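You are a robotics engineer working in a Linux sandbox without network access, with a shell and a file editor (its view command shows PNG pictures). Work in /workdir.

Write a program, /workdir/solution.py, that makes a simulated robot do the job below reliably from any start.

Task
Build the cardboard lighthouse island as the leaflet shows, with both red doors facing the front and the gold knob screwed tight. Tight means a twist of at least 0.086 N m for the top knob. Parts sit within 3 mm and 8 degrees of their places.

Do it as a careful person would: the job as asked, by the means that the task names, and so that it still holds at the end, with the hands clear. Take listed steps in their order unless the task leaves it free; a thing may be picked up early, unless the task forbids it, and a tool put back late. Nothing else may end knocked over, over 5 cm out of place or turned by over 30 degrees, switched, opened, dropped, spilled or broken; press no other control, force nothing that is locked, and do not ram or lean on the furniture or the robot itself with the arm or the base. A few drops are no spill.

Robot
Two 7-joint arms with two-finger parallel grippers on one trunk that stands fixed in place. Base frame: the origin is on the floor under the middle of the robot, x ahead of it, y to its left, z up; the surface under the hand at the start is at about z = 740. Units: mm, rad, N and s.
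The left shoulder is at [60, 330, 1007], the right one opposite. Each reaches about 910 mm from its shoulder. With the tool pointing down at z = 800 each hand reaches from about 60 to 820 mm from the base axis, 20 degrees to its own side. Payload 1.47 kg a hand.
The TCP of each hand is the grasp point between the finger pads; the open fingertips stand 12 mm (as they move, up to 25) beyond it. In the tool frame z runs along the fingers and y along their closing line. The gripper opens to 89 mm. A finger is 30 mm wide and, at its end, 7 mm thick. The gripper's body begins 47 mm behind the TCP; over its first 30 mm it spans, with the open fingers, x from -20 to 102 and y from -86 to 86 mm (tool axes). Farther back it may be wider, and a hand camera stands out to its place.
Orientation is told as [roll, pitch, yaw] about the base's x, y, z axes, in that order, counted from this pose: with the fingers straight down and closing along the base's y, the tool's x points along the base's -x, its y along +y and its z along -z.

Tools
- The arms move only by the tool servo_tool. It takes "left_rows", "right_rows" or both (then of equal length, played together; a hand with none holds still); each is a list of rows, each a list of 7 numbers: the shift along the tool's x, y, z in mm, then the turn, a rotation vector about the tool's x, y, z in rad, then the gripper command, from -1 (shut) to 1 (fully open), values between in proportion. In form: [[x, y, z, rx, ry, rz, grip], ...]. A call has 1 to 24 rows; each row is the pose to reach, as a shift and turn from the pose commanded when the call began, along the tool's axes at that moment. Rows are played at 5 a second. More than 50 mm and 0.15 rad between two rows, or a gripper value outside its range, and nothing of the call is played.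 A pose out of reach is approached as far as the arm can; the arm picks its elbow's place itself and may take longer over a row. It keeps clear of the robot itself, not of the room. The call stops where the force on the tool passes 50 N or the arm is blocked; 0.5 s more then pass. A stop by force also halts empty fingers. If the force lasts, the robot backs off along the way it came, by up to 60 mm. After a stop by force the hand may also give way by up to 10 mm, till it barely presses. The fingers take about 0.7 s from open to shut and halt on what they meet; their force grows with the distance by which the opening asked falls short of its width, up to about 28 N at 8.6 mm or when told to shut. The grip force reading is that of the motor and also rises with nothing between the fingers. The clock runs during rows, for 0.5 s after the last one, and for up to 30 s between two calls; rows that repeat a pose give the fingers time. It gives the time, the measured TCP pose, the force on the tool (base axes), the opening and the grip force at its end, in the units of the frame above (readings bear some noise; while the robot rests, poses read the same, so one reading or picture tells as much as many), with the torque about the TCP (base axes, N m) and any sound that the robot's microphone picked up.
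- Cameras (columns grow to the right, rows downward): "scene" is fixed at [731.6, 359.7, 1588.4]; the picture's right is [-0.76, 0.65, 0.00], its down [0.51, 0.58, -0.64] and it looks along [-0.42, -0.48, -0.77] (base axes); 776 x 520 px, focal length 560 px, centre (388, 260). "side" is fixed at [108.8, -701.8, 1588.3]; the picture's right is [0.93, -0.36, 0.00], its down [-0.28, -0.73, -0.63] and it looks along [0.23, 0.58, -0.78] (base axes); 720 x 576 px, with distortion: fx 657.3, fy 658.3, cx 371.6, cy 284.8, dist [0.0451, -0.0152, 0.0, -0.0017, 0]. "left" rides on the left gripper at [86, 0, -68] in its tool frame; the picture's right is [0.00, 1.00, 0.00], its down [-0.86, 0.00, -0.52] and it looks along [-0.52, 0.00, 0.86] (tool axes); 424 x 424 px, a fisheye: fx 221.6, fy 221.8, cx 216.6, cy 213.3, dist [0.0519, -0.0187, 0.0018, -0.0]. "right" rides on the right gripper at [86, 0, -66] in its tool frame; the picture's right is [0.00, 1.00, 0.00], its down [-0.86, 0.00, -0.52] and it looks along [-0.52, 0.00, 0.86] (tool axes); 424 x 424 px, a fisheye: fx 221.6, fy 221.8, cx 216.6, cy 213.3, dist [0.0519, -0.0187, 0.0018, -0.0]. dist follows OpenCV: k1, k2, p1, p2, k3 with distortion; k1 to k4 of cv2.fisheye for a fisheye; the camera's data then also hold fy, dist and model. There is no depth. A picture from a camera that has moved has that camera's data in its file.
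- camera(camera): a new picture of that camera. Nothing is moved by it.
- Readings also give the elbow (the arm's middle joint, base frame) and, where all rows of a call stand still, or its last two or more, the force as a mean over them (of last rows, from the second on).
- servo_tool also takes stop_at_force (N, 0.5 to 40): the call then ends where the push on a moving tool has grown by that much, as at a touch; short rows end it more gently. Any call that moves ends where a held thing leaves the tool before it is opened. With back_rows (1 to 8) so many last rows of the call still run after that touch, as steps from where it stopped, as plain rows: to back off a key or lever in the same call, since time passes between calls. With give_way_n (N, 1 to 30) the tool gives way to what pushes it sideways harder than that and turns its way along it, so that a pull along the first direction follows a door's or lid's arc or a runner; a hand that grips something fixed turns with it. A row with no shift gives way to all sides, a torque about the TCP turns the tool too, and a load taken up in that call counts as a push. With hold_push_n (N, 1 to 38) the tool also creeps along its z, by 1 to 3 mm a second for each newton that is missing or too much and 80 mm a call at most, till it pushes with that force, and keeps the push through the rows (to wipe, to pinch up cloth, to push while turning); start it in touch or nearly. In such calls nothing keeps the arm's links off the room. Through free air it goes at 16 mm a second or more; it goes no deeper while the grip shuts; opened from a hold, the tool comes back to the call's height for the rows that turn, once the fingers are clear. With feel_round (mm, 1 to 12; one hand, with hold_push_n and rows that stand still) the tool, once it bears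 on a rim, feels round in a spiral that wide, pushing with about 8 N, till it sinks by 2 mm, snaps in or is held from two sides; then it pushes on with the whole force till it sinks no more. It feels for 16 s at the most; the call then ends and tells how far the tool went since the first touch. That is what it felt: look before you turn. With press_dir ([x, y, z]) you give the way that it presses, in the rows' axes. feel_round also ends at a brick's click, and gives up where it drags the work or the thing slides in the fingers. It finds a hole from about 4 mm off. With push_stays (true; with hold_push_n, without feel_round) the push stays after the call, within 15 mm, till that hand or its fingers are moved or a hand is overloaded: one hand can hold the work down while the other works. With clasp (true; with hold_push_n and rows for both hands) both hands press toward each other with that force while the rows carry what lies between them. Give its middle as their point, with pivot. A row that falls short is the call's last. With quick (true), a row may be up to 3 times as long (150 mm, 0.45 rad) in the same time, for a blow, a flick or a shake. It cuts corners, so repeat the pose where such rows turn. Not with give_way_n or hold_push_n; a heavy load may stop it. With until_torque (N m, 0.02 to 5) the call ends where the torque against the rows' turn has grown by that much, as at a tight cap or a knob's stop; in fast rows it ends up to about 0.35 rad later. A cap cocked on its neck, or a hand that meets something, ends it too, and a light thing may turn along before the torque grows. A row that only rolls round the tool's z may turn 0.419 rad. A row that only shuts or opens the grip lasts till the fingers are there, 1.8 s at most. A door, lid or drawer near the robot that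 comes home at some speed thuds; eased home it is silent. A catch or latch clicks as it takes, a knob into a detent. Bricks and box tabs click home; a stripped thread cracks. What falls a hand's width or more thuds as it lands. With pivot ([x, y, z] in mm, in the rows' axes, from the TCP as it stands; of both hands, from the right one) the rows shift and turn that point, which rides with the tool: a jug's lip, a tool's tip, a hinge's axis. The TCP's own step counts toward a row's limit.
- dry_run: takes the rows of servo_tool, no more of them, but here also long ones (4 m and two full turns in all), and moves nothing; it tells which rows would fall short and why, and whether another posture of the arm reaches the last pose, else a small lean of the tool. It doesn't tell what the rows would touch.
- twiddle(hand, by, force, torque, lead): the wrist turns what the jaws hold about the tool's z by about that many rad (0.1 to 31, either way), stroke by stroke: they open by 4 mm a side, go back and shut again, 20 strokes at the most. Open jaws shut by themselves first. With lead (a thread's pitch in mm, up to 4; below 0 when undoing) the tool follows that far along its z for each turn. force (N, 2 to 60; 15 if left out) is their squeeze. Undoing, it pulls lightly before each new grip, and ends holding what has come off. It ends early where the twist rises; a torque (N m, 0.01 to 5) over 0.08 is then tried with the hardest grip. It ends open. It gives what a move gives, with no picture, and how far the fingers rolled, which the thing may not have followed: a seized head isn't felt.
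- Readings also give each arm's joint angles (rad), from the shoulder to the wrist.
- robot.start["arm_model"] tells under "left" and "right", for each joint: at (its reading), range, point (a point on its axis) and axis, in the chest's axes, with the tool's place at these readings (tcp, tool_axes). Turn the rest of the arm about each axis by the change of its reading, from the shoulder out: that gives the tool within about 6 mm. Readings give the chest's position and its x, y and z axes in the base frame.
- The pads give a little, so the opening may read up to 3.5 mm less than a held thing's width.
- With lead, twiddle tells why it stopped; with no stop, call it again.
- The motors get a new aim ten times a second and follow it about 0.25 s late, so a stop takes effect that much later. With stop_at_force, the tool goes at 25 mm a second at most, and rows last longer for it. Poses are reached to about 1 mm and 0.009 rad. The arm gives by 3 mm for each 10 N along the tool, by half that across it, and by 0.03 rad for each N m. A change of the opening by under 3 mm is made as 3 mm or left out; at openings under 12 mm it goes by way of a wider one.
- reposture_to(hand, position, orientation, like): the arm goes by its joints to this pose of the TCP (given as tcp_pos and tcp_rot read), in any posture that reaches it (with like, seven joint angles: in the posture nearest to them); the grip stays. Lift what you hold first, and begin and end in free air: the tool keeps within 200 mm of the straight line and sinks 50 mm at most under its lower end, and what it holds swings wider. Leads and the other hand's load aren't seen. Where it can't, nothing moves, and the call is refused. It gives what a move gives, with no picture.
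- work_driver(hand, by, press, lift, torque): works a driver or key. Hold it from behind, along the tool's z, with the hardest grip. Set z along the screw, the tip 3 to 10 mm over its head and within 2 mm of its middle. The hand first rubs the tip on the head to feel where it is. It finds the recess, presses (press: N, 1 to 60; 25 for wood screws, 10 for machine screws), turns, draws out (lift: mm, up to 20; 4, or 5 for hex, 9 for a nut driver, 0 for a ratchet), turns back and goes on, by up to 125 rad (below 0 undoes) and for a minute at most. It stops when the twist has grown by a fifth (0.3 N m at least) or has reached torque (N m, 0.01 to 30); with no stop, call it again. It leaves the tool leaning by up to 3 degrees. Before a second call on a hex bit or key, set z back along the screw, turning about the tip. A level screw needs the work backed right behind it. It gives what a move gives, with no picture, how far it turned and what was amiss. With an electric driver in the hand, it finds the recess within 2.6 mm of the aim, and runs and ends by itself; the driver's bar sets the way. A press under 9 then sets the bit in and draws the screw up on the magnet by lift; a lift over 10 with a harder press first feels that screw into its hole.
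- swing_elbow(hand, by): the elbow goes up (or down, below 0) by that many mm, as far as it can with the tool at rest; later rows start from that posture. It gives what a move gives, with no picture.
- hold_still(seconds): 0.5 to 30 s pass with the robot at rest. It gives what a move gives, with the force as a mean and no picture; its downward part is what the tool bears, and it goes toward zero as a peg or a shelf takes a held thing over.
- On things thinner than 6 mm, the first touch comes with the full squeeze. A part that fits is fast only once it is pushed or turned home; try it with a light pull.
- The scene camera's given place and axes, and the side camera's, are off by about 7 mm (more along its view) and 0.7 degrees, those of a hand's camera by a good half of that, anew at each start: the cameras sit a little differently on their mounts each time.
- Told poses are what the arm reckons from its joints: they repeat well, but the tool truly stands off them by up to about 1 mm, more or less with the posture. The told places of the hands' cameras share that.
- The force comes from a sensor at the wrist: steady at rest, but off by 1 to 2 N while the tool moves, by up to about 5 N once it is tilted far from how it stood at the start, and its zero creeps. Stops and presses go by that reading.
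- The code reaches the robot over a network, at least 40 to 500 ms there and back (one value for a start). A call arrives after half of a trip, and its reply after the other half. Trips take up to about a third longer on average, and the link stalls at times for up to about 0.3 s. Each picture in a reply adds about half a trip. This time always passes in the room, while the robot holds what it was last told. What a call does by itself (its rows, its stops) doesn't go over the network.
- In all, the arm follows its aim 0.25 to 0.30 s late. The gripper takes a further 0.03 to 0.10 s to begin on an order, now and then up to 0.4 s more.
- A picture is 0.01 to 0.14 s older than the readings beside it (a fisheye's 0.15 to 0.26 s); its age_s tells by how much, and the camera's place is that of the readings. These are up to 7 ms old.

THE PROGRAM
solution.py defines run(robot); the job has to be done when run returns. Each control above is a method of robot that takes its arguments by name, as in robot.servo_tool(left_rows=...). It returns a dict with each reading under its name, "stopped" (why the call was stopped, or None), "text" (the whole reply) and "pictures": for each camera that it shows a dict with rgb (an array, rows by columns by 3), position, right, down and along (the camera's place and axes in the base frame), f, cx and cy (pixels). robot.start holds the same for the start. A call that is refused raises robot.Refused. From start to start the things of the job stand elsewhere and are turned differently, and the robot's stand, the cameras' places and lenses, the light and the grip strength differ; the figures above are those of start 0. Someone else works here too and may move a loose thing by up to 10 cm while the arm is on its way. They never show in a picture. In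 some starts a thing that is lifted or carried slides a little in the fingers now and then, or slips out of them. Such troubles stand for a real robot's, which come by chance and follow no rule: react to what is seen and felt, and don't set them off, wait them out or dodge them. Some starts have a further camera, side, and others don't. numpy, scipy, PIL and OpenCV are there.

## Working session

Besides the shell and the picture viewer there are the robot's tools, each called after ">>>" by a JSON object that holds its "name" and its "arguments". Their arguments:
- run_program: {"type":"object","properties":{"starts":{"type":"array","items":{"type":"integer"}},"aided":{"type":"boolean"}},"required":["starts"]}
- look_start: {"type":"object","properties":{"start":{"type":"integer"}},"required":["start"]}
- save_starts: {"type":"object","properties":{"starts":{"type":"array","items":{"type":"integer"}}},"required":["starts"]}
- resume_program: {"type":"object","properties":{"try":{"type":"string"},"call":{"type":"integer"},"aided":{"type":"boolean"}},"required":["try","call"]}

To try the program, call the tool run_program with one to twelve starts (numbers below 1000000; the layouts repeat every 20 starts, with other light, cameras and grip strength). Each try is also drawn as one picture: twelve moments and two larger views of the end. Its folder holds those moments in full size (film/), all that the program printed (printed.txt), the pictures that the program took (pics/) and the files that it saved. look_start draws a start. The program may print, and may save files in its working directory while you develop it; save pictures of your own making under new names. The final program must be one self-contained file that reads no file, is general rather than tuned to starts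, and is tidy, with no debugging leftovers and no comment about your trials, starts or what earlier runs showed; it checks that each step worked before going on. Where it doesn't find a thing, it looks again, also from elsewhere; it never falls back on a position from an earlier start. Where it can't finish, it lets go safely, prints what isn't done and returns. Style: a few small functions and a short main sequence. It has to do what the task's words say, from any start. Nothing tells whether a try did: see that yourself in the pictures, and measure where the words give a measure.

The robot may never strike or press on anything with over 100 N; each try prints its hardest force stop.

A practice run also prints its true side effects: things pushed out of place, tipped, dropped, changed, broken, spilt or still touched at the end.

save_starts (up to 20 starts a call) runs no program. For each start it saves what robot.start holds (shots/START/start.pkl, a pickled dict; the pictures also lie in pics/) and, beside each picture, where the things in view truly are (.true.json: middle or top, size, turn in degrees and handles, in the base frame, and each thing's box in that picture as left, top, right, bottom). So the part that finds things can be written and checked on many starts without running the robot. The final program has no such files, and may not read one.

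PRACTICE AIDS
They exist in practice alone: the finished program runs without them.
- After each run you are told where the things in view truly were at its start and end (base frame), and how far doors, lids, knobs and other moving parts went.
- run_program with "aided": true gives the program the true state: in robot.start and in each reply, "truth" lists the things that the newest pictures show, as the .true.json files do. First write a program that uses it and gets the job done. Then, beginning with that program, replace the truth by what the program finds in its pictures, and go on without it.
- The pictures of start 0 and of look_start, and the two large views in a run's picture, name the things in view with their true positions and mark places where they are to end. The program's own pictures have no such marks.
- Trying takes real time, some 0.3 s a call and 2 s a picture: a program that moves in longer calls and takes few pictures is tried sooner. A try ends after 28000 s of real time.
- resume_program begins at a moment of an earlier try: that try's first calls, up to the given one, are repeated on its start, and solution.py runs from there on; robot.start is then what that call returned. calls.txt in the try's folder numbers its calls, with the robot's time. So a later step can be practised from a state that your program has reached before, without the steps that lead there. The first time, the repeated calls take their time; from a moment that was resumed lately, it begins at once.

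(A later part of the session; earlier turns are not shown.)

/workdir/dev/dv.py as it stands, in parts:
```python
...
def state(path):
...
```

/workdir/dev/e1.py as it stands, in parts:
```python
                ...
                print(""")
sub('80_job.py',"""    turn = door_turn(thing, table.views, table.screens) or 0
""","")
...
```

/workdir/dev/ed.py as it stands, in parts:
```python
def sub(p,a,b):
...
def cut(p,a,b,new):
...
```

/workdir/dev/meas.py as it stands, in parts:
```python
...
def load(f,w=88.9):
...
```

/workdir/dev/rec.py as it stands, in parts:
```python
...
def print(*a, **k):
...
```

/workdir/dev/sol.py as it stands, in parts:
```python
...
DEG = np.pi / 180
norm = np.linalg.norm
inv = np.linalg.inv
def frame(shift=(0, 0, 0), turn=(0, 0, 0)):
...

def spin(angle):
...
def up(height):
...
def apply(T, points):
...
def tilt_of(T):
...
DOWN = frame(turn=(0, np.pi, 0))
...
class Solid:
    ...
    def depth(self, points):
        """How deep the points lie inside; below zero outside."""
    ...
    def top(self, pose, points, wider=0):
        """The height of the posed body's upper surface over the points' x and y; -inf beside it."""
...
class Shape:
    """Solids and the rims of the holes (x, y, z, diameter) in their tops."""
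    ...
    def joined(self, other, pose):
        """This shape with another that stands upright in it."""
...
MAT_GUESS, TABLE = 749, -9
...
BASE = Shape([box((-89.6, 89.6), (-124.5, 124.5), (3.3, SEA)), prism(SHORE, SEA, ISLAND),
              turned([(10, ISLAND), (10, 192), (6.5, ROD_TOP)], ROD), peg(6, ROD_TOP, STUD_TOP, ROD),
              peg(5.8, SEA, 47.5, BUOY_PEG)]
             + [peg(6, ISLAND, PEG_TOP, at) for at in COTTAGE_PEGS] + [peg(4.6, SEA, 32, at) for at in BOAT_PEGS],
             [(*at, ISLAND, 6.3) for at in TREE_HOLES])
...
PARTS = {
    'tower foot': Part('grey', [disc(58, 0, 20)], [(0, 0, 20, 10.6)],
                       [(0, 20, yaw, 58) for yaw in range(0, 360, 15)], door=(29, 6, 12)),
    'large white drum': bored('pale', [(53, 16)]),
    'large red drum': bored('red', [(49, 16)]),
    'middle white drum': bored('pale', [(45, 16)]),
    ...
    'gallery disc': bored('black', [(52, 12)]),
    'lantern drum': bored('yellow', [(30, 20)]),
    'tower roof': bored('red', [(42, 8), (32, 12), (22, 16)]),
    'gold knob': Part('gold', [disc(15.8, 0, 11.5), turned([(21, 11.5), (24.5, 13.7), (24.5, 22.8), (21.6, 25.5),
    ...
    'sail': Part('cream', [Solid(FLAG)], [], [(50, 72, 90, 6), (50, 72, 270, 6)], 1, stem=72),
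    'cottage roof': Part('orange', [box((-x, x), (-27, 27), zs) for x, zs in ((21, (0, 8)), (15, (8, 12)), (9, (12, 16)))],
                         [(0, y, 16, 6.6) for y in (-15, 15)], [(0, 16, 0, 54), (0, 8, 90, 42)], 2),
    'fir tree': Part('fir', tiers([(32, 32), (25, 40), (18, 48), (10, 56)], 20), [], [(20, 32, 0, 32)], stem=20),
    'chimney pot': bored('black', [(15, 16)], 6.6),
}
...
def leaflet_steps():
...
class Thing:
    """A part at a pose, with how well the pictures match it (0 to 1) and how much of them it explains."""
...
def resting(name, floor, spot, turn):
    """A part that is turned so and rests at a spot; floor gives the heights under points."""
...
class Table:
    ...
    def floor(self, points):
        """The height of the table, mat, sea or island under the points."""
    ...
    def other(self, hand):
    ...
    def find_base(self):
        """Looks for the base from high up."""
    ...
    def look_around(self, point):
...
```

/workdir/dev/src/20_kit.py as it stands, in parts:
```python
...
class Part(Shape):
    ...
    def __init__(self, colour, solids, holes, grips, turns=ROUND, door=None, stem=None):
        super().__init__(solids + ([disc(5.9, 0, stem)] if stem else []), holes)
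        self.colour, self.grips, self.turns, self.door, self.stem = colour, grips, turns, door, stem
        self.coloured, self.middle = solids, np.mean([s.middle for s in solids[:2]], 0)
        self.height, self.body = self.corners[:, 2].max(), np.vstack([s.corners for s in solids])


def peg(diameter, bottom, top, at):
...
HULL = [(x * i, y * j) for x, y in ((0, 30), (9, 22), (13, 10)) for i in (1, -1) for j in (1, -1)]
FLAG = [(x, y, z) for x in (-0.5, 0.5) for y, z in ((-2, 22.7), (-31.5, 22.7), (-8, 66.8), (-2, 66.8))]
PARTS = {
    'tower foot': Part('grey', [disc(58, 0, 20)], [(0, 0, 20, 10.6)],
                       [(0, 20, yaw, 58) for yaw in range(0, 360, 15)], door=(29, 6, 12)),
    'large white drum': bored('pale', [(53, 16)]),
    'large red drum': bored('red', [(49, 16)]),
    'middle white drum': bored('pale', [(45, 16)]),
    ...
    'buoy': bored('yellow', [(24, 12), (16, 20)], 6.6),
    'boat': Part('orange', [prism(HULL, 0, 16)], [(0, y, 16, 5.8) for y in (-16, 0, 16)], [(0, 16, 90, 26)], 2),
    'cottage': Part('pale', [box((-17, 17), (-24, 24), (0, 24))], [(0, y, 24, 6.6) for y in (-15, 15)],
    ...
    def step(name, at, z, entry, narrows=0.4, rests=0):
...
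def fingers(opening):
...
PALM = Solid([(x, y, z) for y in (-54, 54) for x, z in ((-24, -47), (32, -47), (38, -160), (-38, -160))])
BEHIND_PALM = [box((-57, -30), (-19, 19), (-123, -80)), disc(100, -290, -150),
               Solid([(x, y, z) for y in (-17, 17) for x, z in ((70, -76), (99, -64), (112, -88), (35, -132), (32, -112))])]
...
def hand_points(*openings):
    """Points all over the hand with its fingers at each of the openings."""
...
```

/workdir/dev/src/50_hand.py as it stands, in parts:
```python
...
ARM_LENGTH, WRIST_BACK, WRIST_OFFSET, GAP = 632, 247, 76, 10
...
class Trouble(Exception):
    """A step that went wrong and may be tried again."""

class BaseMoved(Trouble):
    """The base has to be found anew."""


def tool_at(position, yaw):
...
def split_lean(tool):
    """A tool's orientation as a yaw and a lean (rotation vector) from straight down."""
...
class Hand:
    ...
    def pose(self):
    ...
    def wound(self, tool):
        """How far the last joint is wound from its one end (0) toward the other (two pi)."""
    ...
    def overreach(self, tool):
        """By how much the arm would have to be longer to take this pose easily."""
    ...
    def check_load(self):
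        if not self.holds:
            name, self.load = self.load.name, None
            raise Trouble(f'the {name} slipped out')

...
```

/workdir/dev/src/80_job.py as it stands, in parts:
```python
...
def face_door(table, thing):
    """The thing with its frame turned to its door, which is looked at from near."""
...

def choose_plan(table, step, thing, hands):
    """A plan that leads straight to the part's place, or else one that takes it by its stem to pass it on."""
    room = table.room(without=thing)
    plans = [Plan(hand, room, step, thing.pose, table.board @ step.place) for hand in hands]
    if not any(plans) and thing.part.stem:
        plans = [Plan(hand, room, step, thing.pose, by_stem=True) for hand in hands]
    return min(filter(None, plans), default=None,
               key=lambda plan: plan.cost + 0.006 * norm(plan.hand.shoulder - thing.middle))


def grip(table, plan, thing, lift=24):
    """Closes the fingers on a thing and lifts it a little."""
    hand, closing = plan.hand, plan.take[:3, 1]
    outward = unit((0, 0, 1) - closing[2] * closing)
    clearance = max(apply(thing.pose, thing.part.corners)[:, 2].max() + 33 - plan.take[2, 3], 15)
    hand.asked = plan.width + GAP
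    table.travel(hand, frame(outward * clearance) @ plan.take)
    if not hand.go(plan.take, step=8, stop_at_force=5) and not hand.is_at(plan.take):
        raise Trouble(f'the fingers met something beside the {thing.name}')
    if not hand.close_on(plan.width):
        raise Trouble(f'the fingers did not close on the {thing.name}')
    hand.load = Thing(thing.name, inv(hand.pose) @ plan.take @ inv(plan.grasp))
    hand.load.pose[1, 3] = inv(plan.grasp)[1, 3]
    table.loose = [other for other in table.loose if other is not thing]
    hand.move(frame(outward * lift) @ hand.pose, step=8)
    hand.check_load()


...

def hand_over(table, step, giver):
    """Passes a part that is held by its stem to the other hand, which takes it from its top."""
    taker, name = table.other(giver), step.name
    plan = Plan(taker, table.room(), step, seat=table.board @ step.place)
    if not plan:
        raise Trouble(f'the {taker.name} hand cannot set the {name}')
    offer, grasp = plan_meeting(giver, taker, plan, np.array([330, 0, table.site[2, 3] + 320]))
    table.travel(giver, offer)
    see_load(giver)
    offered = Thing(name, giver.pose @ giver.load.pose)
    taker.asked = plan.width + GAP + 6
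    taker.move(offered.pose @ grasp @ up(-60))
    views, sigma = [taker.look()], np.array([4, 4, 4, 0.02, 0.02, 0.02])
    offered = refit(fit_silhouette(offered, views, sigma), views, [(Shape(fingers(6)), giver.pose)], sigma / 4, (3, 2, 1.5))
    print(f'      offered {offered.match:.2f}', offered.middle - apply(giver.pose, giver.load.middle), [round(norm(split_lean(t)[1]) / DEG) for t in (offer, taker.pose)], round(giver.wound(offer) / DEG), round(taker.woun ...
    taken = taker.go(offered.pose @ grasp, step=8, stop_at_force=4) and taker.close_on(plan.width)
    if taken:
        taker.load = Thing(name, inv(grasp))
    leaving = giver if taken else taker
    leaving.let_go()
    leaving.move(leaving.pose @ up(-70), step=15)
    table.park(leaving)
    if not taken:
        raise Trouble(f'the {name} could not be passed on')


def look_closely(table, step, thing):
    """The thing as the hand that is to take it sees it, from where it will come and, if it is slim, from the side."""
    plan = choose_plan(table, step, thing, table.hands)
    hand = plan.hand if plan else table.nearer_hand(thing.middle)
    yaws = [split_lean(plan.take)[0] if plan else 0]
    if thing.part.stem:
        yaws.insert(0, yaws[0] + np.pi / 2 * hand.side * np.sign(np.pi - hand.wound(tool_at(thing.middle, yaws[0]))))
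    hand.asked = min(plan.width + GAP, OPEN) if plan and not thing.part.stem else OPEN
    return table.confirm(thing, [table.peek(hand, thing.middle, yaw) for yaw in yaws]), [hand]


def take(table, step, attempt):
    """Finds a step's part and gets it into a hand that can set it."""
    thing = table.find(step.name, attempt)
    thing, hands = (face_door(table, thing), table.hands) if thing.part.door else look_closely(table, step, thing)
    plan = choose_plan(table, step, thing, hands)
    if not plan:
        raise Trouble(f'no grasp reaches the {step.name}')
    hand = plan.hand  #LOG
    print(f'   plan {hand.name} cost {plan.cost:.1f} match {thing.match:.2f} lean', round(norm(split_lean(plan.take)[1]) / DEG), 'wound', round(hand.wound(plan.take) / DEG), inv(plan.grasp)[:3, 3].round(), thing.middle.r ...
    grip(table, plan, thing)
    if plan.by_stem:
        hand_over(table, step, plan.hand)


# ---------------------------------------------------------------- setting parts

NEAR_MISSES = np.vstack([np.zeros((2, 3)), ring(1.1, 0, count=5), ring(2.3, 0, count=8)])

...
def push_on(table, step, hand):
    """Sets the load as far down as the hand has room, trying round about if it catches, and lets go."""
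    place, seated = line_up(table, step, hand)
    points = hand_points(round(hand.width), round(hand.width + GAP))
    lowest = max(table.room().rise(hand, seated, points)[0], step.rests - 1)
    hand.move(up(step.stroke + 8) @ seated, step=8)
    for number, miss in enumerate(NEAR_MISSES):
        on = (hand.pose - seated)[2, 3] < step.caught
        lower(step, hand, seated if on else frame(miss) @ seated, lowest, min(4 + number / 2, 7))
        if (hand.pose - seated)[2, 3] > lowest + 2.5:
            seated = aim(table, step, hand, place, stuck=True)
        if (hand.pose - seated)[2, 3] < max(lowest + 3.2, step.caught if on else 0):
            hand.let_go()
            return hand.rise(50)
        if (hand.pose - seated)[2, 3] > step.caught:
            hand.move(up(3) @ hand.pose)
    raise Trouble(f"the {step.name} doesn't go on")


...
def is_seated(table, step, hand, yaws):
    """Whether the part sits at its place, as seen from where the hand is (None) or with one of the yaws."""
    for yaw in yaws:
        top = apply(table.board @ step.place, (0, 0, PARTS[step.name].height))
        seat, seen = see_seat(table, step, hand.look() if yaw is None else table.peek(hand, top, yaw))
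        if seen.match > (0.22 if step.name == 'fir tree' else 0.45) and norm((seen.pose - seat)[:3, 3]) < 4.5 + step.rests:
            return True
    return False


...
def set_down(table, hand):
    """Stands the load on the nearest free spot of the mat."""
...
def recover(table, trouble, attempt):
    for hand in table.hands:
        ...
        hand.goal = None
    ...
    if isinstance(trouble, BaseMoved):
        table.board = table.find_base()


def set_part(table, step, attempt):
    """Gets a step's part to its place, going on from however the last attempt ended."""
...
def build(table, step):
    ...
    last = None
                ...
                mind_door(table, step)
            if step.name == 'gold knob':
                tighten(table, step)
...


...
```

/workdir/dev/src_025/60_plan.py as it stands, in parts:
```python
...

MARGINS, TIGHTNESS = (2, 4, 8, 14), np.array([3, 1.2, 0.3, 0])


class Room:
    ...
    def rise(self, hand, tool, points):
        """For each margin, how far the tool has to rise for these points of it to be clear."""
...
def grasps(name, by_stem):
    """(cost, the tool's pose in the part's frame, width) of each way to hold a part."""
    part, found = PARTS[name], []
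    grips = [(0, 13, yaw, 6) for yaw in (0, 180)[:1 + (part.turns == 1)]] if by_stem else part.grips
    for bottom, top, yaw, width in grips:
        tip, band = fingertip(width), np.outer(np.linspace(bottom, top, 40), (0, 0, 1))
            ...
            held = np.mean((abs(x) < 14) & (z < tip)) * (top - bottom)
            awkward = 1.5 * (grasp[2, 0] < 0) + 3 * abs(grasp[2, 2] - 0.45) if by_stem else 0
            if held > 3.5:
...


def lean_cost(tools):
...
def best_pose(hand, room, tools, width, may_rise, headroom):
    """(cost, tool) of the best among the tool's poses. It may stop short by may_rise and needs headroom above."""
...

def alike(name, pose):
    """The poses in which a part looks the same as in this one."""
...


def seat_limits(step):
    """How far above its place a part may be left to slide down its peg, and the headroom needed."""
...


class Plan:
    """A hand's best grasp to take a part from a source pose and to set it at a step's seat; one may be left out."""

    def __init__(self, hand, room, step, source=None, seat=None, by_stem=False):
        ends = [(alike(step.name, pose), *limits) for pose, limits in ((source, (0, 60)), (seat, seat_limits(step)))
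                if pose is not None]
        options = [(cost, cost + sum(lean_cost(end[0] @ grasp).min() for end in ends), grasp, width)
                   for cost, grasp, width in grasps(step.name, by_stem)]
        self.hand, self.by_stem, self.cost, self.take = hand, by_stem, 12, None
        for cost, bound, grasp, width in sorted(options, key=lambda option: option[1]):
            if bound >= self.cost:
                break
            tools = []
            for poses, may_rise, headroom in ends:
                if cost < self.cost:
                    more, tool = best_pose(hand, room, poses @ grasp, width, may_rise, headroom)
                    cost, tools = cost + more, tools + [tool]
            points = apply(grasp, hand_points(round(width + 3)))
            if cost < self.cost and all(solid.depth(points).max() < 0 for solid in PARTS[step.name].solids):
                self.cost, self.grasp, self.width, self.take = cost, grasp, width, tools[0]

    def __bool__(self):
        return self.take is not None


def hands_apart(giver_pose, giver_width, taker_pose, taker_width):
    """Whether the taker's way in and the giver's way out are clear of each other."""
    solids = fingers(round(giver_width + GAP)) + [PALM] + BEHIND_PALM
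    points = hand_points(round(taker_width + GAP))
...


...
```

View /workdir/v/a.png

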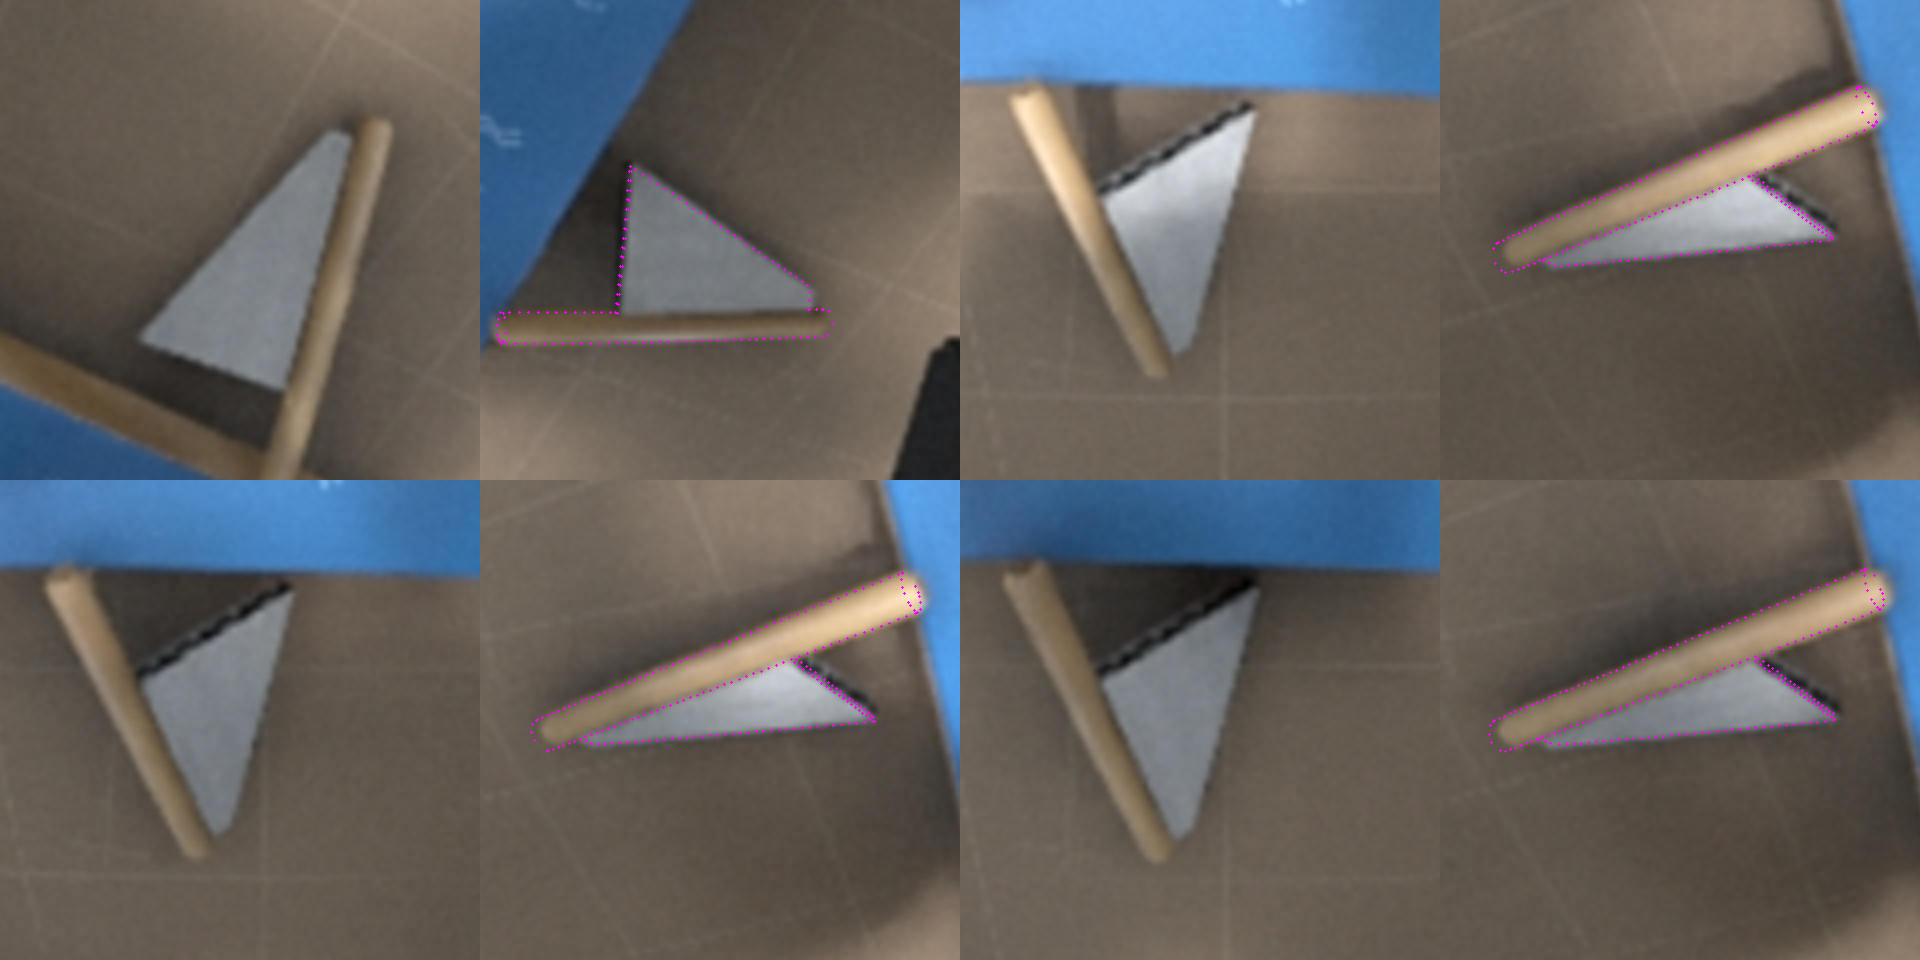

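```bash
cd /workdir/dev && cat > e.py <<'EOF'
from ed import *
sub('20_kit.py',"for x in (-0.5, 0.5) for y, z in ((-2, 22.7)","for x in (-1.3, 1.3) for y, z in ((-2, 22.7)")
sub('60_plan.py',"    grips = [(0, 13, yaw, 6) for yaw in (0, 180)[:1 + (part.turns == 1)]] if by_stem else part.grips\n",
"    grips = [(0, 16, yaw, 6) for yaw in range(0, 360 // part.turns, 15)] if by_stem else part.grips\n")
sub('60_plan.py',"3 * abs(grasp[2, 2] - 0.45) if by_stem","3 * abs(grasp[2, 2] - 0.45) - 0.1 * min(deep, 3) if by_stem")
cut('60_plan.py',"class Plan:","def hands_apart",'''class Plan:
    """A hand's best grasp to take a part from a source pose and to set it at a step's seat; one may be left out."""

    def __init__(self, hand, room, step, source=None, seat=None, suits=lambda grasp, width: True):
        by_stem = seat is None and bool(PARTS[step.name].stem)
        limits = (source, (1.6 * by_stem, 60)), (seat, seat_limits(step))
        ends = [(alike(step.name, pose), *limit) for pose, limit in limits if pose is not None]
        options = [(cost, cost + sum(lean_cost(end[0] @ grasp).min() for end in ends), grasp, width)
                   for cost, grasp, width in grasps(step.name, by_stem)]
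        self.hand, self.direct, self.cost, self.take = hand, seat is not None, 12, None
        for cost, bound, grasp, width in sorted(options, key=lambda option: option[1]):
            if bound >= self.cost:
                break
            tools = []
            for poses, may_rise, headroom in ends:
                if cost < self.cost:
                    more, tool = best_pose(hand, room, poses @ grasp, width, may_rise, headroom)
                    cost, tools = cost + more, tools + [tool]
            points = apply(grasp, hand_points(round(width + 3)))
            if (cost < self.cost and all(solid.depth(points).max() < 0 for solid in PARTS[step.name].solids)
                    and suits(grasp, width)):
                self.cost, self.grasp, self.width, self.take = cost, grasp, width, tools[0]

    def __bool__(self):
        return self.take is not None


''')
cut('60_plan.py',"def hands_apart",None,'''def hands_apart(between, giver_width, taker_width):
    """Whether the taker's way in to a pose in the giver's frame and the giver's way out are clear of each other."""
    solids = fingers(round(giver_width + GAP)) + [PALM] + BEHIND_PALM
    points = hand_points(round(taker_width + GAP))
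    margins = np.where(points[:, 2] < -45, 12, 2.5)
    poses = [up(out) @ between @ up(-back) for out, back in ((0, 0), (0, 25), (20, 0))]
    return all((solid.depth(apply(T, points)) < -margins).all() for T in poses for solid in solids)


def plan_meeting(giver, taker, place, grasp, width):
    """The giver's pose that offers its load at a place and the taker's grasp on it there, or None."""
    options = []
    for between in alike(giver.load.name, giver.load.pose) @ grasp:
        for lean, yaw in itertools.product((30, 45, 60, 72), range(0, 360, 30)):
            offer = frame(turn=(-giver.side * lean * DEG, 0, 0)) @ tool_at((0, 0, 0), yaw * DEG)
            offer[:3, 3] = place - apply(offer, giver.load.middle)
            take = offer @ between
            if take[1, 2] * taker.side < -0.3 and take[2, 2] < -0.4:
                twists = np.array([giver.wound(offer), taker.wound(take)]) - np.pi
                cost = (lean * DEG) ** 2 + norm(split_lean(take)[1]) ** 2 + 0.3 * twists @ twists
                options += [(cost, offer, between)] if max(abs(twists)) < 100 * DEG else []
    for _, offer, between in sorted(options, key=lambda option: option[0])[:60]:
        if hands_apart(between, giver.width, width):
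            return offer, inv(giver.load.pose) @ between
    return None
''')
cut('80_job.py',"def choose_plan","def grip(",'''def choose_plan(table, step, thing):
    """A plan that leads straight to the part's place, or else one that only takes it up."""
    room = table.room(without=thing)
    for seat in table.board @ step.place, None:
        plans = list(filter(None, (Plan(hand, room, step, thing.pose, seat) for hand in table.hands)))
        if plans:
            return min(plans, key=lambda plan: plan.cost + 0.006 * norm(plan.hand.shoulder - thing.middle)
                       - (plan.hand.goal is not None))
    return None


''')
sub('80_job.py','''    """Passes a part that is held by its stem to the other hand, which takes it from its top."""
    taker, name = table.other(giver), step.name
    plan = Plan(taker, table.room(), step, seat=table.board @ step.place)
    if not plan:
        raise Trouble(f'the {taker.name} hand cannot set the {name}')
    offer, grasp = plan_meeting(giver, taker, plan, np.array([330, 0, table.site[2, 3] + 320]))
''','''    """Passes a part to the other hand, which takes it so that it can set it."""
    taker, name = table.other(giver), step.name
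    meeting = functools.partial(plan_meeting, giver, taker, np.array([330, 0, table.site[2, 3] + 320]))
    plan = Plan(taker, table.room(), step, seat=table.board @ step.place, suits=meeting)
    if not plan:
        raise Trouble(f'the {name} cannot be passed to the {taker.name} hand')
    offer, grasp = meeting(plan.grasp, plan.width)
''')
sub('80_job.py',"[(Shape(fingers(6)), giver.pose)]","[(Shape(fingers(round(giver.width))), giver.pose)]")
sub('80_job.py',"    plan = choose_plan(table, step, thing, table.hands)\n    hand = plan.hand if plan","    plan = choose_plan(table, step, thing)\n    hand = plan.hand if plan")
sub('80_job.py',"for yaw in yaws]), [hand]","for yaw in yaws])")
sub('80_job.py','''    thing, hands = (face_door(table, thing), table.hands) if thing.part.door else look_closely(table, step, thing)
    plan = choose_plan(table, step, thing, hands)
''','''    thing = face_door(table, thing) if thing.part.door else look_closely(table, step, thing)
    plan = choose_plan(table, step, thing)
''')
sub('80_job.py','''    if plan.by_stem:
        hand_over(table, step, plan.hand)
''','''    if not plan.direct and (thing.part.stem or tilt_of(thing.pose) > 50 * DEG):
        hand_over(table, step, plan.hand)
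    elif not plan.direct:
        set_down(table, plan.hand)
        raise Trouble(f'the {step.name} had to be moved to a freer spot')
''')
sub('50_hand.py','''class BaseMoved(Trouble):''','''class Slipped(Trouble):
    """A load has left the fingers above a point."""

    def __init__(self, name, point):
        super().__init__(f'the {name} slipped out')
        self.point = point


class BaseMoved(Trouble):''')
sub('50_hand.py',"raise Trouble(f'the {name} slipped out')","raise Slipped(name, self.pose[:3, 3])")
sub('80_job.py','''        table.board = table.find_base()
''','''        table.board = table.find_base()
    if isinstance(trouble, Slipped):
        table.look_around(np.append(trouble.point[:2], table.floor(trouble.point)))
''')
EOF
python3 e.py; python3 build.py; cat > t7.py <<'EOF'
from dv import *
t,=state('025_start53/state_6.pkl'); step=t.steps[0]
t.loose=[x for x in t.loose if x.name!='sail']
P=np.array([[0.48,-0.85,0.21,412.8],[-0.14,-0.31,-0.94,-227.08],[0.87,0.42,-0.26,771.45],[0,0,0,1]]); P[:3,:3]=Rotation.from_matrix(P[:3,:3]).as_matrix()
cases=[Thing('sail',P)]+[resting('sail',t.floor,np.array(p),spin(y*DEG)@frame(turn=(0,s*np.pi/2,0))) for p,y,s in (((400,-300,750),0,1),((400,-300,750),100,-1),((300,-150,750),200,1),((450,-300,750),290,-1),((400,150,750),45,1))]
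for th in cases:
    t0=time.time(); plan=choose_plan(t,step,th); t1=time.time()
    if not plan: print('none',t1-t0); continue
    g=plan.hand; g.load=Thing('sail',inv(plan.grasp)); g.width=6; k=t.other(g)
    m=functools.partial(plan_meeting,g,k,np.array([330,0,1069.]))
    p2=Plan(k,t.room(),step,seat=t.board@step.place,suits=m)
    print(g.name,plan.direct,round(plan.cost,1),split_lean(plan.take)[1]/DEG,plan.take[:3,3],inv(plan.grasp)[:3,3],round(t1-t0,1),'| taker',round(p2.cost,1),round(time.time()-t1,1))
    if p2: o,gr=m(p2.grasp,p2.width); print('    ',split_lean(o)[1]/DEG,split_lean(o@g.load.pose@gr)[1]/DEG)
    g.load=None
EOF
python3 t7.py
```

```text
1666 lines
right False 4.1 [30.48  2.56  0.  ] [ 417.29 -253.37  783.84] [-16.73   0.    24.19] 1.4 | taker 12 1.6
right False 1.5 [-0.  0.  0.] [ 354.25 -283.25  775.42] [ 1.    0.   23.62] 0.3 | taker -0.2 0.0
     [45.  0.  0.] [-40.46  33.04   0.  ]
right False 1.8 [0. 0. 0.] [ 375.56 -257.85  775.42] [ 1.    0.   23.62] 0.4 | taker -0.1 0.1
     [45.  0.  0.] [-40.46  33.04   0.  ]
right False 6.0 [-0.  0.  0.] [ 348.72 -150.09  775.42] [-1.    0.   23.62] 1.0 | taker 0.0 0.1
     [45.  0.  0.] [-34.64 -48.99  -0.  ]
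right False 1.5 [-0. -0. -0.] [ 481.39 -337.26  775.42] [ 1.    0.   23.62] 0.6 | taker -0.1 0.1
     [45.  0.  0.] [-40.46  33.04   0.  ]
left False 1.5 [-0.  0.  0.] [355.81 129.49 775.42] [ 1.    0.   23.62] 0.4 | taker -0.1 0.0
     [-45.   0.   0.] [40.46 33.04  0.  ]
```

```bash
cd /workdir/dev && cat > e.py <<'EOF'
from ed import *
sub('60_plan.py',"self.hand, self.direct, self.cost, self.take = hand, seat is not None, 12, None","self.hand, self.cost, self.take = hand, 12, None")
cut('60_plan.py',"def plan_meeting",None,'''def plan_meeting(giver, taker, name, held, held_width, grasp, width):
    """The giver's pose that offers a part which it holds by one grasp, and the taker's pose for another; or None."""
    options, load = [], Thing(name, inv(held))
    for between in alike(name, load.pose) @ grasp:
        for lean, yaw in itertools.product((30, 45, 60, 72), range(0, 360, 30)):
            offer = frame(turn=(-giver.side * lean * DEG, 0, 0)) @ tool_at((0, 0, 0), yaw * DEG)
            offer[:3, 3] = MEETING_PLACE - apply(offer, load.middle)
            take = offer @ between
            if take[1, 2] * taker.side < -0.3 and take[2, 2] < -0.4:
                twists = np.array([giver.wound(offer), taker.wound(take)]) - np.pi
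                cost = (lean * DEG) ** 2 + norm(split_lean(take)[1]) ** 2 + 0.3 * twists @ twists
                options += [(cost, offer, between)] if max(abs(twists)) < 100 * DEG else []
    for _, offer, between in sorted(options, key=lambda option: option[0])[:60]:
        if hands_apart(between, held_width, width):
            return offer, offer @ between
    return None
''')
sub('60_plan.py',"MARGINS, TIGHTNESS = (2, 4, 8, 14), np.array([3, 1.2, 0.3, 0])\n","MARGINS, TIGHTNESS = (2, 4, 8, 14), np.array([3, 1.2, 0.3, 0])\nMEETING_PLACE = np.array([330, 0, MAT_GUESS + 320])\n")
cut('80_job.py',"def choose_plan","def grip(",'''def choose_plan(table, step, thing):
    """The best plan to take a thing, and what has to follow before it can be set: nothing, hand_over or set_down."""
    def direct(hand):
        return Plan(hand, room, step, thing.pose, seat)

    def passed_on(hand):
        second = Plan(table.other(hand), room, step, seat=seat)
        meeting = functools.partial(plan_meeting, hand, second.hand, step.name, grasp=second.grasp, width=second.width)
        return second and Plan(hand, room, step, thing.pose, suits=meeting)

    def moved_first(hand):
        return Plan(hand, room, step, thing.pose)

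    room, seat = table.room(without=thing), table.board @ step.place
    ways = [(direct, None), (passed_on, hand_over), (moved_first, set_down)]
    for way, sequel in ways if thing.part.stem or tilt_of(thing.pose) > 50 * DEG else ways[::2]:
        plans = list(filter(None, map(way, table.hands)))
        if plans:
            return min(plans, key=lambda plan: plan.cost + 0.006 * norm(plan.hand.shoulder - thing.middle)
                       - (plan.hand.goal is not None)), sequel
    return None, None


''')
sub('60_plan.py',"self.hand, self.cost, self.take = hand, 12, None","self.hand, self.cost, self.grasp, self.width, self.take = hand, 12, None, 0, None")
sub('80_job.py','''    meeting = functools.partial(plan_meeting, giver, taker, np.array([330, 0, table.site[2, 3] + 320]))
''','''    meeting = functools.partial(plan_meeting, giver, taker, name, inv(giver.load.pose), giver.width)
''')
sub('80_job.py',"    offer, grasp = meeting(plan.grasp, plan.width)\n","    offer, take = meeting(plan.grasp, plan.width)\n    grasp = inv(offer @ giver.load.pose) @ take\n")
sub('80_job.py',"def hand_over(table, step, giver):","def hand_over(table, giver):")
sub('80_job.py',"    taker, name = table.other(giver), step.name\n","    taker, name, step = table.other(giver), giver.load.name, table.steps[0]\n")
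sub('80_job.py',"    plan = choose_plan(table, step, thing)\n    hand = plan.hand if plan","    plan, _ = choose_plan(table, step, thing)\n    hand = plan.hand if plan")
sub('80_job.py',"    plan = choose_plan(table, step, thing)\n","    plan, sequel = choose_plan(table, step, thing)\n")
cut('80_job.py',"    if not plan.direct and","\n\n# ---------------------------------------------------------------- setting",'''    if sequel:
        sequel(table, plan.hand)
    if sequel is set_down:
        raise Trouble(f'the {step.name} had to be moved to a freer spot')
''')
sub('80_job.py',"print(f'   plan {hand.name} cost","print(f'   plan {sequel and sequel.__name__} {hand.name} cost")
EOF
python3 e.py; python3 build.py; cat > t7.py <<'EOF'
from dv import *
t,=state('025_start53/state_6.pkl'); step=t.steps[0]
t.loose=[x for x in t.loose if x.name!='sail']
P=np.array([[0.48,-0.85,0.21,412.8],[-0.14,-0.31,-0.94,-227.08],[0.87,0.42,-0.26,771.45],[0,0,0,1]]); P[:3,:3]=Rotation.from_matrix(P[:3,:3]).as_matrix()
cases=[Thing('sail',P)]+[resting('sail',t.floor,np.array(p),spin(y*DEG)@frame(turn=(0,s*np.pi/2,0))) for p,y,s in (((400,-300,750),0,1),((400,-300,750),100,-1),((300,-150,750),200,1),((450,-300,750),290,-1),((400,150,750),45,1))]
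for name in ('tower roof','cottage roof','buoy','gold knob','tower foot','cottage','chimney pot','boat','fir tree','large red drum','lantern drum'):
    for tilt in ((90,180) if name!='fir tree' else (65,114)): cases.append(resting(name,t.floor,np.array((330,-300,750.)),spin(1)@frame(turn=(0,tilt*DEG,0))))
allsteps=leaflet_steps()
for th in cases:
    k=[s.name for s in allsteps].index(th.name); step=allsteps[k]; t.model=BASE
    for s in allsteps[:k]: t.model=t.model.joined(PARTS[s.name],s.place)
    t.loose=[]
    t0=time.time(); plan,seq=choose_plan(t,step,th); t1=time.time()
    if not plan: print(th.name,round(tilt_of(th.pose)/DEG),'none',t1-t0); continue
    print(th.name,round(tilt_of(th.pose)/DEG),plan.hand.name,seq and seq.__name__,round(plan.cost,1),split_lean(plan.take)[1]/DEG,inv(plan.grasp)[:3,3],round(t1-t0,1))
EOF
python3 t7.py
```

```text
1679 lines
sail 105 right set_down 4.1 [30.48  2.56  0.  ] [-16.73   0.    24.19] 3.1
sail 90 right hand_over 1.5 [-0.  0.  0.] [ 1.    0.   23.62] 0.4
sail 90 right set_down 1.8 [0. 0. 0.] [ 1.    0.   23.62] 2.3
sail 90 left hand_over 4.5 [ 0. -0.  0.] [ 1.    0.   23.62] 1.6
sail 90 right set_down 1.5 [-0. -0. -0.] [ 1.    0.   23.62] 2.6
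sail 90 left hand_over 1.5 [-0.  0.  0.] [ 1.    0.   23.62] 0.4
tower roof 90 right None 5.2 [-37.87  24.31   0.  ] [ 2.83  0.   19.81] 1.0
tower roof 180 right set_down 3.9 [ 57.16 -18.25   0.  ] [-5.54  0.   14.98] 1.9
cottage roof 90 left None 6.7 [-25.24  16.21   0.  ] [ 6.93  0.   23.58] 0.3
cottage roof 180 right set_down 4.0 [32.42 50.49  0.  ] [-5.54 -0.   14.98] 0.5
buoy 90 right None 5.4 [-25.24  16.21   0.  ] [-5.2   0.   28.58] 1.3
buoy 180 right set_down 3.1 [ 57.16 -18.25   0.  ] [-3.8   0.   15.08] 2.2
gold knob 90 right None 4.3 [-25.24  16.21   0.  ] [15.59  0.   31.55] 0.8
gold knob 180 right set_down 3.5 [ 57.16 -18.25   0.  ] [ 6.59  0.   12.05] 1.7
tower foot 90 right None 3.3 [-37.87  24.31   0.  ] [ 7.07  0.   25.89] 0.9
tower foot 180 right hand_over 3.0 [ 57.16 -18.25   0.  ] [-0.34  0.   10.82] 4.6
cottage 90 right None 5.3 [-25.24  16.21   0.  ] [-1.39  0.   25.23] 0.4
cottage 180 right set_down 3.1 [32.42 50.49  0.  ] [ 1.39 -0.   11.47] 0.6
chimney pot 90 right set_down -0.1 [-0. -0. -0.] [-8.    0.   23.95] 8.7
chimney pot 180 right set_down 3.5 [ 57.16 -18.25   0.  ] [-2.07  0.   19.95] 3.4
boat 90 none 0.12316298484802246
boat 180 right set_down 3.5 [32.42 50.49  0.  ] [-2.07 -0.   19.96] 0.2
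fir tree 65 right None 2.3 [-29.45  18.91   0.  ] [13.    0.   43.11] 0.8
fir tree 114 right hand_over 0.3 [12.69  7.28  0.  ] [ 2.07  0.   13.62] 1.1
large red drum 90 right None 3.3 [-37.87  24.31   0.  ] [ 5.66  0.   24.69] 0.2
large red drum 180 right hand_over 3.5 [ 57.16 -18.25   0.  ] [-2.07  0.   18.04] 3.2
lantern drum 90 right None 3.5 [-37.87  24.31   0.  ] [ 7.07  0.   29.28] 0.5
lantern drum 180 right set_down 3.0 [ 57.16 -18.25   0.  ] [-0.34  0.   14.21] 2.3
```

```bash
cd /workdir/dev && cat > e.py <<'EOF'
from ed import *
sub('60_plan.py',"max(abs(twists)) < 100 * DEG","max(abs(twists)) < 120 * DEG")
sub('80_job.py',"    lowest = max(table.room().rise(hand, seated, points)[0], step.rests - 1)\n","    lowest = max(min(table.room().rise(hand, seated, points)[0], seat_limits(step)[0] + 2), step.rests - 1)\n")
sub('80_job.py','''        second = Plan(table.other(hand), room, step, seat=seat)
        meeting = functools.partial(plan_meeting, hand, second.hand, step.name, grasp=second.grasp, width=second.width)
        return second and Plan(hand, room, step, thing.pose, suits=meeting)
''','''        return Plan(hand, room, step, thing.pose, suits=functools.partial(plan_taking_over, table, room, hand))
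''')
sub('80_job.py',"def choose_plan(",'''def plan_taking_over(table, room, giver, held, width):
    """The other hand's plan to set the next part, with a grasp that it can get while the giver holds the part so."""
    taker, step = table.other(giver), table.steps[0]
    meeting = functools.partial(plan_meeting, giver, taker, step.name, held, width)
    return Plan(taker, room, step, seat=table.board @ step.place, suits=meeting)


def choose_plan(''')
cut('80_job.py',"    taker, name, step = table.other(giver)","    grasp = inv(offer",'''    taker, name, held = table.other(giver), giver.load.name, inv(giver.load.pose)
    plan = plan_taking_over(table, table.room(), giver, held, giver.width)
    if not plan:
        raise Trouble(f'the {name} cannot be passed to the {taker.name} hand')
    offer, take = plan_meeting(giver, taker, name, held, giver.width, plan.grasp, plan.width)
''')
EOF
python3 e.py; python3 build.py; sed -i 's/t.loose=\[\]$/t.loose=[]; t.steps=allsteps[k:]/' t7.py; sed -i "s/^for name in ('tower roof'.*/for name in ('tower roof','buoy','chimney pot'):/" t7.py; time python3 t7.py; cat > t8.py <<'EOF'
from dv import *
t,=state('025_start53/state_6.pkl'); allsteps=leaflet_steps(); t.loose=[]
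for k in (18,19):
    step=allsteps[k]; t.model=BASE
    for s in allsteps[:k]: t.model=t.model.joined(PARTS[s.name],s.place)
    room=t.room(); th=resting('chimney pot',t.floor,np.array((330,-300,750.)),spin(1)@frame(turn=(0,90*DEG,0))); h=t.hands[1]
    for c,g,w in grasps('chimney pot',False):
        a=best_pose(h,room,alike(step.name,th.pose)@g,w,0,60)[0]
        if a<50:
            b=best_pose(h,room,alike(step.name,t.board@step.place)@g,w,0,50)[0]; b2=best_pose(h,room,alike(step.name,t.board@step.place)@g,w,4,50)[0]
            p=round(np.degrees(np.arccos(-g[2,2])))
            if p<70: print(k,p,inv(g)[:3,3],round(c,1),round(a,1),round(b,1),round(b2,1))
EOF
python3 t8.py
```

```text
1683 lines
sail 105 right hand_over 4.8 [15.83 -0.72  0.  ] [ 1.   -0.   23.62] 4.2
sail 90 right hand_over 1.5 [-0.  0.  0.] [ 1.    0.   23.62] 0.5
sail 90 right hand_over 1.8 [0. 0. 0.] [ 1.    0.   23.62] 0.6
sail 90 right hand_over 6.0 [-0.  0.  0.] [-1.    0.   23.62] 1.4
sail 90 right hand_over 1.5 [-0. -0. -0.] [ 1.    0.   23.62] 0.8
sail 90 left hand_over 1.5 [-0.  0.  0.] [ 1.    0.   23.62] 0.5
tower roof 90 right None 5.2 [-37.87  24.31   0.  ] [ 2.83  0.   19.81] 1.2
tower roof 180 right hand_over 3.9 [ 57.16 -18.25   0.  ] [-5.54  0.   14.98] 2.4
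buoy 90 right None 5.4 [-25.24  16.21   0.  ] [-5.2   0.   28.58] 1.2
buoy 180 right hand_over 3.1 [ 57.16 -18.25   0.  ] [-3.8   0.   15.08] 12.1
chimney pot 90 right set_down -0.1 [-0. -0. -0.] [-8.    0.   23.95] 349.1
chimney pot 180 right hand_over 3.5 [ 57.16 -18.25   0.  ] [-2.07  0.   19.95] 3.0
18 60 [-2.07  0.   29.45] 1.8 0.8 inf inf
18 60 [-2.07  0.   27.95] 1.2 0.8 inf inf
18 60 [-2.07  0.   26.45] 0.6 0.8 inf inf
19 60 [-2.07  0.   29.45] 1.8 0.8 inf inf
19 60 [-2.07  0.   27.95] 1.2 0.8 inf inf
19 60 [-2.07  0.   26.45] 0.6 0.8 inf inf
real	6m18.152s
user	6m13.753s
sys	0m0.193s
```

```bash
cd /workdir/dev && cat > t8.py <<'EOF'
from dv import *
t,=state('025_start53/state_6.pkl'); allsteps=leaflet_steps(); t.loose=[]
for k in (19,):
    step=allsteps[k]; t.model=BASE
    for s in allsteps[:k]: t.model=t.model.joined(PARTS[s.name],s.place)
    room=t.room(); th=resting('chimney pot',t.floor,np.array((330,-300,750.)),spin(1)@frame(turn=(0,90*DEG,0))); h=t.hands[1]
    print(th.pose[:3,3],t.site[2,3])
    for c,g,w in grasps('chimney pot',False):
        p=round(np.degrees(np.arccos(-g[2,2])))
        if p in (45,):
            pts=hand_points(15,25); o=[]
            for P in (th.pose,t.board@step.place):
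                T=[x for x in alike(step.name,P)@g if lean_cost(x)<50 and abs(h.wound(x)-np.pi)<152*DEG and h.overreach(up(50)@x)<0]
                o.append(min([room.rise(h,x,pts)[0] for x in T],default=99))
            print(k,p,round(g[2,0],1),inv(g)[:3,3],round(c,1),np.array(o))
EOF
python3 t8.py
```

```text
[ 325.68 -306.73  756.34] 748.8246666086486
19 45 -0.7 [ 5.66  0.   32.6 ] 1.3 [12.64  3.19]
19 45 -0.7 [ 5.66  0.   31.1 ] 0.9 [13.56  4.25]
19 45 -0.7 [ 5.66  0.   29.6 ] 0.5 [14.48  5.31]
19 45 -0.7 [ 5.66  0.   28.1 ] -0.0 [15.4   6.37]
19 45 -0.7 [ 5.66  0.   26.6 ] -0.1 [16.31  7.44]
19 45 -0.7 [ 5.66  0.   25.1 ] -0.2 [17.23  8.5 ]
19 45 -0.7 [ 5.66  0.   23.6 ] -0.2 [18.15  9.56]
19 45 -0.7 [14.66  0.   32.6 ] 1.7 [36.05 -3.17]
19 45 -0.7 [14.66  0.   31.1 ] 1.2 [29.3  -2.11]
19 45 -0.7 [14.66  0.   29.6 ] 0.8 [30.83 -1.05]
19 45 -0.7 [14.66  0.   28.1 ] 0.3 [31.58  0.01]
19 45 -0.7 [14.66  0.   26.6 ] 0.2 [36.08  1.07]
19 45 -0.7 [14.66  0.   25.1 ] 0.2 [22.74  2.13]
19 45 -0.7 [14.66  0.   23.6 ] 0.2 [23.66  3.19]
19 45 -0.7 [-3.34  0.   32.6 ] 1.9 [7.13 1.61]
19 45 -0.7 [-3.34  0.   31.1 ] 1.5 [8.05 3.55]
19 45 -0.7 [-3.34  0.   29.6 ] 1.1 [8.97 6.73]
19 45 -0.7 [-3.34  0.   28.1 ] 0.6 [9.88 8.74]
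19 45 -0.7 [-3.34  0.   26.6 ] 0.2 [10.8  9.8]
19 45 -0.7 [-3.34  0.   25.1 ] 0.2 [11.72 10.91]
19 45 -0.7 [-3.34  0.   23.6 ] 0.2 [12.64 15.92]
19 45 0.7 [-5.66  0.   32.6 ] 1.3 [95.05  3.19]
19 45 0.7 [-5.66  0.   31.1 ] 0.9 [97.03  4.25]
19 45 0.7 [-5.66  0.   29.6 ] 0.5 [96.89  5.31]
19 45 0.7 [-5.66  0.   28.1 ] -0.0 [96.57  6.37]
19 45 0.7 [-5.66  0.   26.6 ] -0.1 [97.6   7.44]
19 45 0.7 [-5.66  0.   25.1 ] -0.2 [98.62  8.5 ]
19 45 0.7 [-5.66  0.   23.6 ] -0.2 [99.64  9.56]
19 45 0.7 [ 3.34  0.   32.6 ] 1.9 [87.12  1.61]
19 45 0.7 [ 3.34  0.   31.1 ] 1.5 [88.04  3.55]
19 45 0.7 [ 3.34  0.   29.6 ] 1.1 [88.96  4.61]
19 45 0.7 [ 3.34  0.   28.1 ] 0.6 [89.88  8.74]
19 45 0.7 [ 3.34  0.   26.6 ] 0.2 [90.8  9.8]
19 45 0.7 [ 3.34  0.   25.1 ] 0.2 [90.1  10.91]
19 45 0.7 [ 3.34  0.   23.6 ] 0.2 [90.99 15.92]
19 45 0.7 [-14.66   0.    32.6 ] 1.7 [104.55  -3.17]
19 45 0.7 [-14.66   0.    31.1 ] 1.2 [105.37  -2.11]
19 45 0.7 [-14.66   0.    29.6 ] 0.8 [106.67  -1.05]
19 45 0.7 [-14.66   0.    28.1 ] 0.3 [107.42   0.01]
19 45 0.7 [-14.66   0.    26.6 ] 0.2 [107.71   1.07]
19 45 0.7 [-14.66   0.    25.1 ] 0.2 [108.55   2.13]
19 45 0.7 [-14.66   0.    23.6 ] 0.2 [109.61   3.19]
```

```bash
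cd /workdir/dev && cat > e.py <<'EOF'
from ed import *
cut('60_plan.py',"def alike(","def seat_limits",'''def alike(name, pose, flipped_too=False):
    """The poses in which a part looks the same as in this one."""
    part = PARTS[name]
    count = 1 if part.door else part.turns
    sides = [pose, pose @ up(part.height) @ DOWN] if flipped_too and part.reversible else [pose]
    return np.array([side @ spin(2 * np.pi * i / count) for side in sides for i in range(count)])


''')
sub('60_plan.py','''        limits = (source, (1.6 * by_stem, 60)), (seat, seat_limits(step))
        ends = [(alike(step.name, pose), *limit) for pose, limit in limits if pose is not None]
''','''        ends = [] if source is None else [(alike(step.name, source, flipped_too=True), 1.6 * by_stem, 60)]
        ends += [] if seat is None else [(alike(step.name, seat), *seat_limits(step))]
''')
sub('60_plan.py','''            tools = []
            for poses''','''            if any(np.allclose(grasp[:3, :3], other[:3, :3]) for other in unsuited):
                continue
            tools = []
            for poses''')
sub('60_plan.py','''            if (cost < self.cost and all(solid.depth(points).max() < 0 for solid in PARTS[step.name].solids)
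                    and suits(grasp, width)):
                self.cost, self.grasp, self.width, self.take = cost, grasp, width, tools[0]
''','''            if cost < self.cost and all(solid.depth(points).max() < 0 for solid in PARTS[step.name].solids):
                if suits(grasp, width):
                    self.cost, self.grasp, self.width, self.take = cost, grasp, width, tools[0]
                else:
                    unsuited.append(grasp)
''')
sub('60_plan.py',"self.width, self.take = hand, 12, None, 0, None","self.width, self.take, unsuited = hand, 12, None, 0, None, []")
sub('20_kit.py',"        self.height, self.body = self.corners[:, 2].max(), np.vstack([s.corners for s in solids])\n","        self.height, self.body = self.corners[:, 2].max(), np.vstack([s.corners for s in solids])\n        self.reversible = len(solids) == 1 and not (door or stem)\n")
sub('20_kit.py',"[(0, 16, 90, 26)], 2),","[(0, 16, 90, 26), (0, 16, 0, 60)], 2),") if 0 else None
EOF
python3 e.py; python3 build.py; sed -i "s/^for name in ('tower roof'.*/for name in ('tower roof','cottage roof','buoy','gold knob','tower foot','cottage','chimney pot','boat','fir tree','large red drum','lantern drum'):/" t7.py; time python3 t7.py
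```

```text
1690 lines
sail 105 right hand_over 4.8 [15.83 -0.72  0.  ] [ 1.   -0.   23.62] 1.5
sail 90 right hand_over 1.5 [-0.  0.  0.] [ 1.    0.   23.62] 0.3
sail 90 right hand_over 1.8 [0. 0. 0.] [ 1.    0.   23.62] 0.4
sail 90 right hand_over 6.0 [-0.  0.  0.] [-1.    0.   23.62] 0.9
sail 90 right hand_over 1.5 [-0. -0. -0.] [ 1.    0.   23.62] 0.5
sail 90 left hand_over 1.5 [-0.  0.  0.] [ 1.    0.   23.62] 0.3
tower roof 90 right None 5.2 [-37.87  24.31   0.  ] [ 2.83  0.   19.81] 0.8
tower roof 180 right hand_over 3.9 [ 57.16 -18.25   0.  ] [-5.54  0.   14.98] 1.7
cottage roof 90 left None 6.7 [-25.24  16.21   0.  ] [ 6.93  0.   23.58] 0.2
cottage roof 180 right hand_over 4.0 [32.42 50.49  0.  ] [-5.54 -0.   14.98] 1.3
buoy 90 right None 5.4 [-25.24  16.21   0.  ] [-5.2   0.   28.58] 0.9
buoy 180 right hand_over 3.1 [ 57.16 -18.25   0.  ] [-3.8   0.   16.58] 3.5
gold knob 90 right None 4.3 [-25.24  16.21   0.  ] [15.59  0.   31.55] 0.4
gold knob 180 right hand_over 3.5 [ 57.16 -18.25   0.  ] [ 6.59  0.   12.05] 0.7
tower foot 90 right None 3.3 [-37.87  24.31   0.  ] [ 7.07  0.   25.89] 0.5
tower foot 180 right hand_over 3.0 [ 57.16 -18.25   0.  ] [-0.34  0.   10.82] 21.4
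cottage 90 right None 5.3 [-25.24  16.21   0.  ] [-1.39  0.   25.23] 0.2
cottage 180 right hand_over 3.1 [32.42 50.49  0.  ] [ 1.39 -0.   11.47] 1.2
chimney pot 90 right set_down -0.1 [-0. -0. -0.] [-8.    0.   23.95] 18.9
chimney pot 180 right None 1.1 [ 0. -0.  0.] [ 0.    0.   27.45] 0.9
boat 90 none 0.043462514877319336
boat 180 right None 0.2 [ 0. -0.  0.] [ 0.    0.   27.46] 0.0
fir tree 65 right None 2.3 [-29.45  18.91   0.  ] [13.    0.   43.11] 0.5
fir tree 114 right hand_over 0.3 [12.69  7.28  0.  ] [ 2.07  0.   13.62] 0.9
large red drum 90 right None 3.3 [-37.87  24.31   0.  ] [ 5.66  0.   24.69] 0.1
large red drum 180 right None 1.8 [ 0. -0.  0.] [ 0.    0.   27.04] 14.1
lantern drum 90 right None 3.5 [-37.87  24.31   0.  ] [ 7.07  0.   29.28] 0.7
lantern drum 180 right None 0.1 [ 0. -0.  0.] [ 0.    0.   27.71] 0.3
real	1m14.274s
user	1m3.274s
sys	0m0.128s
```

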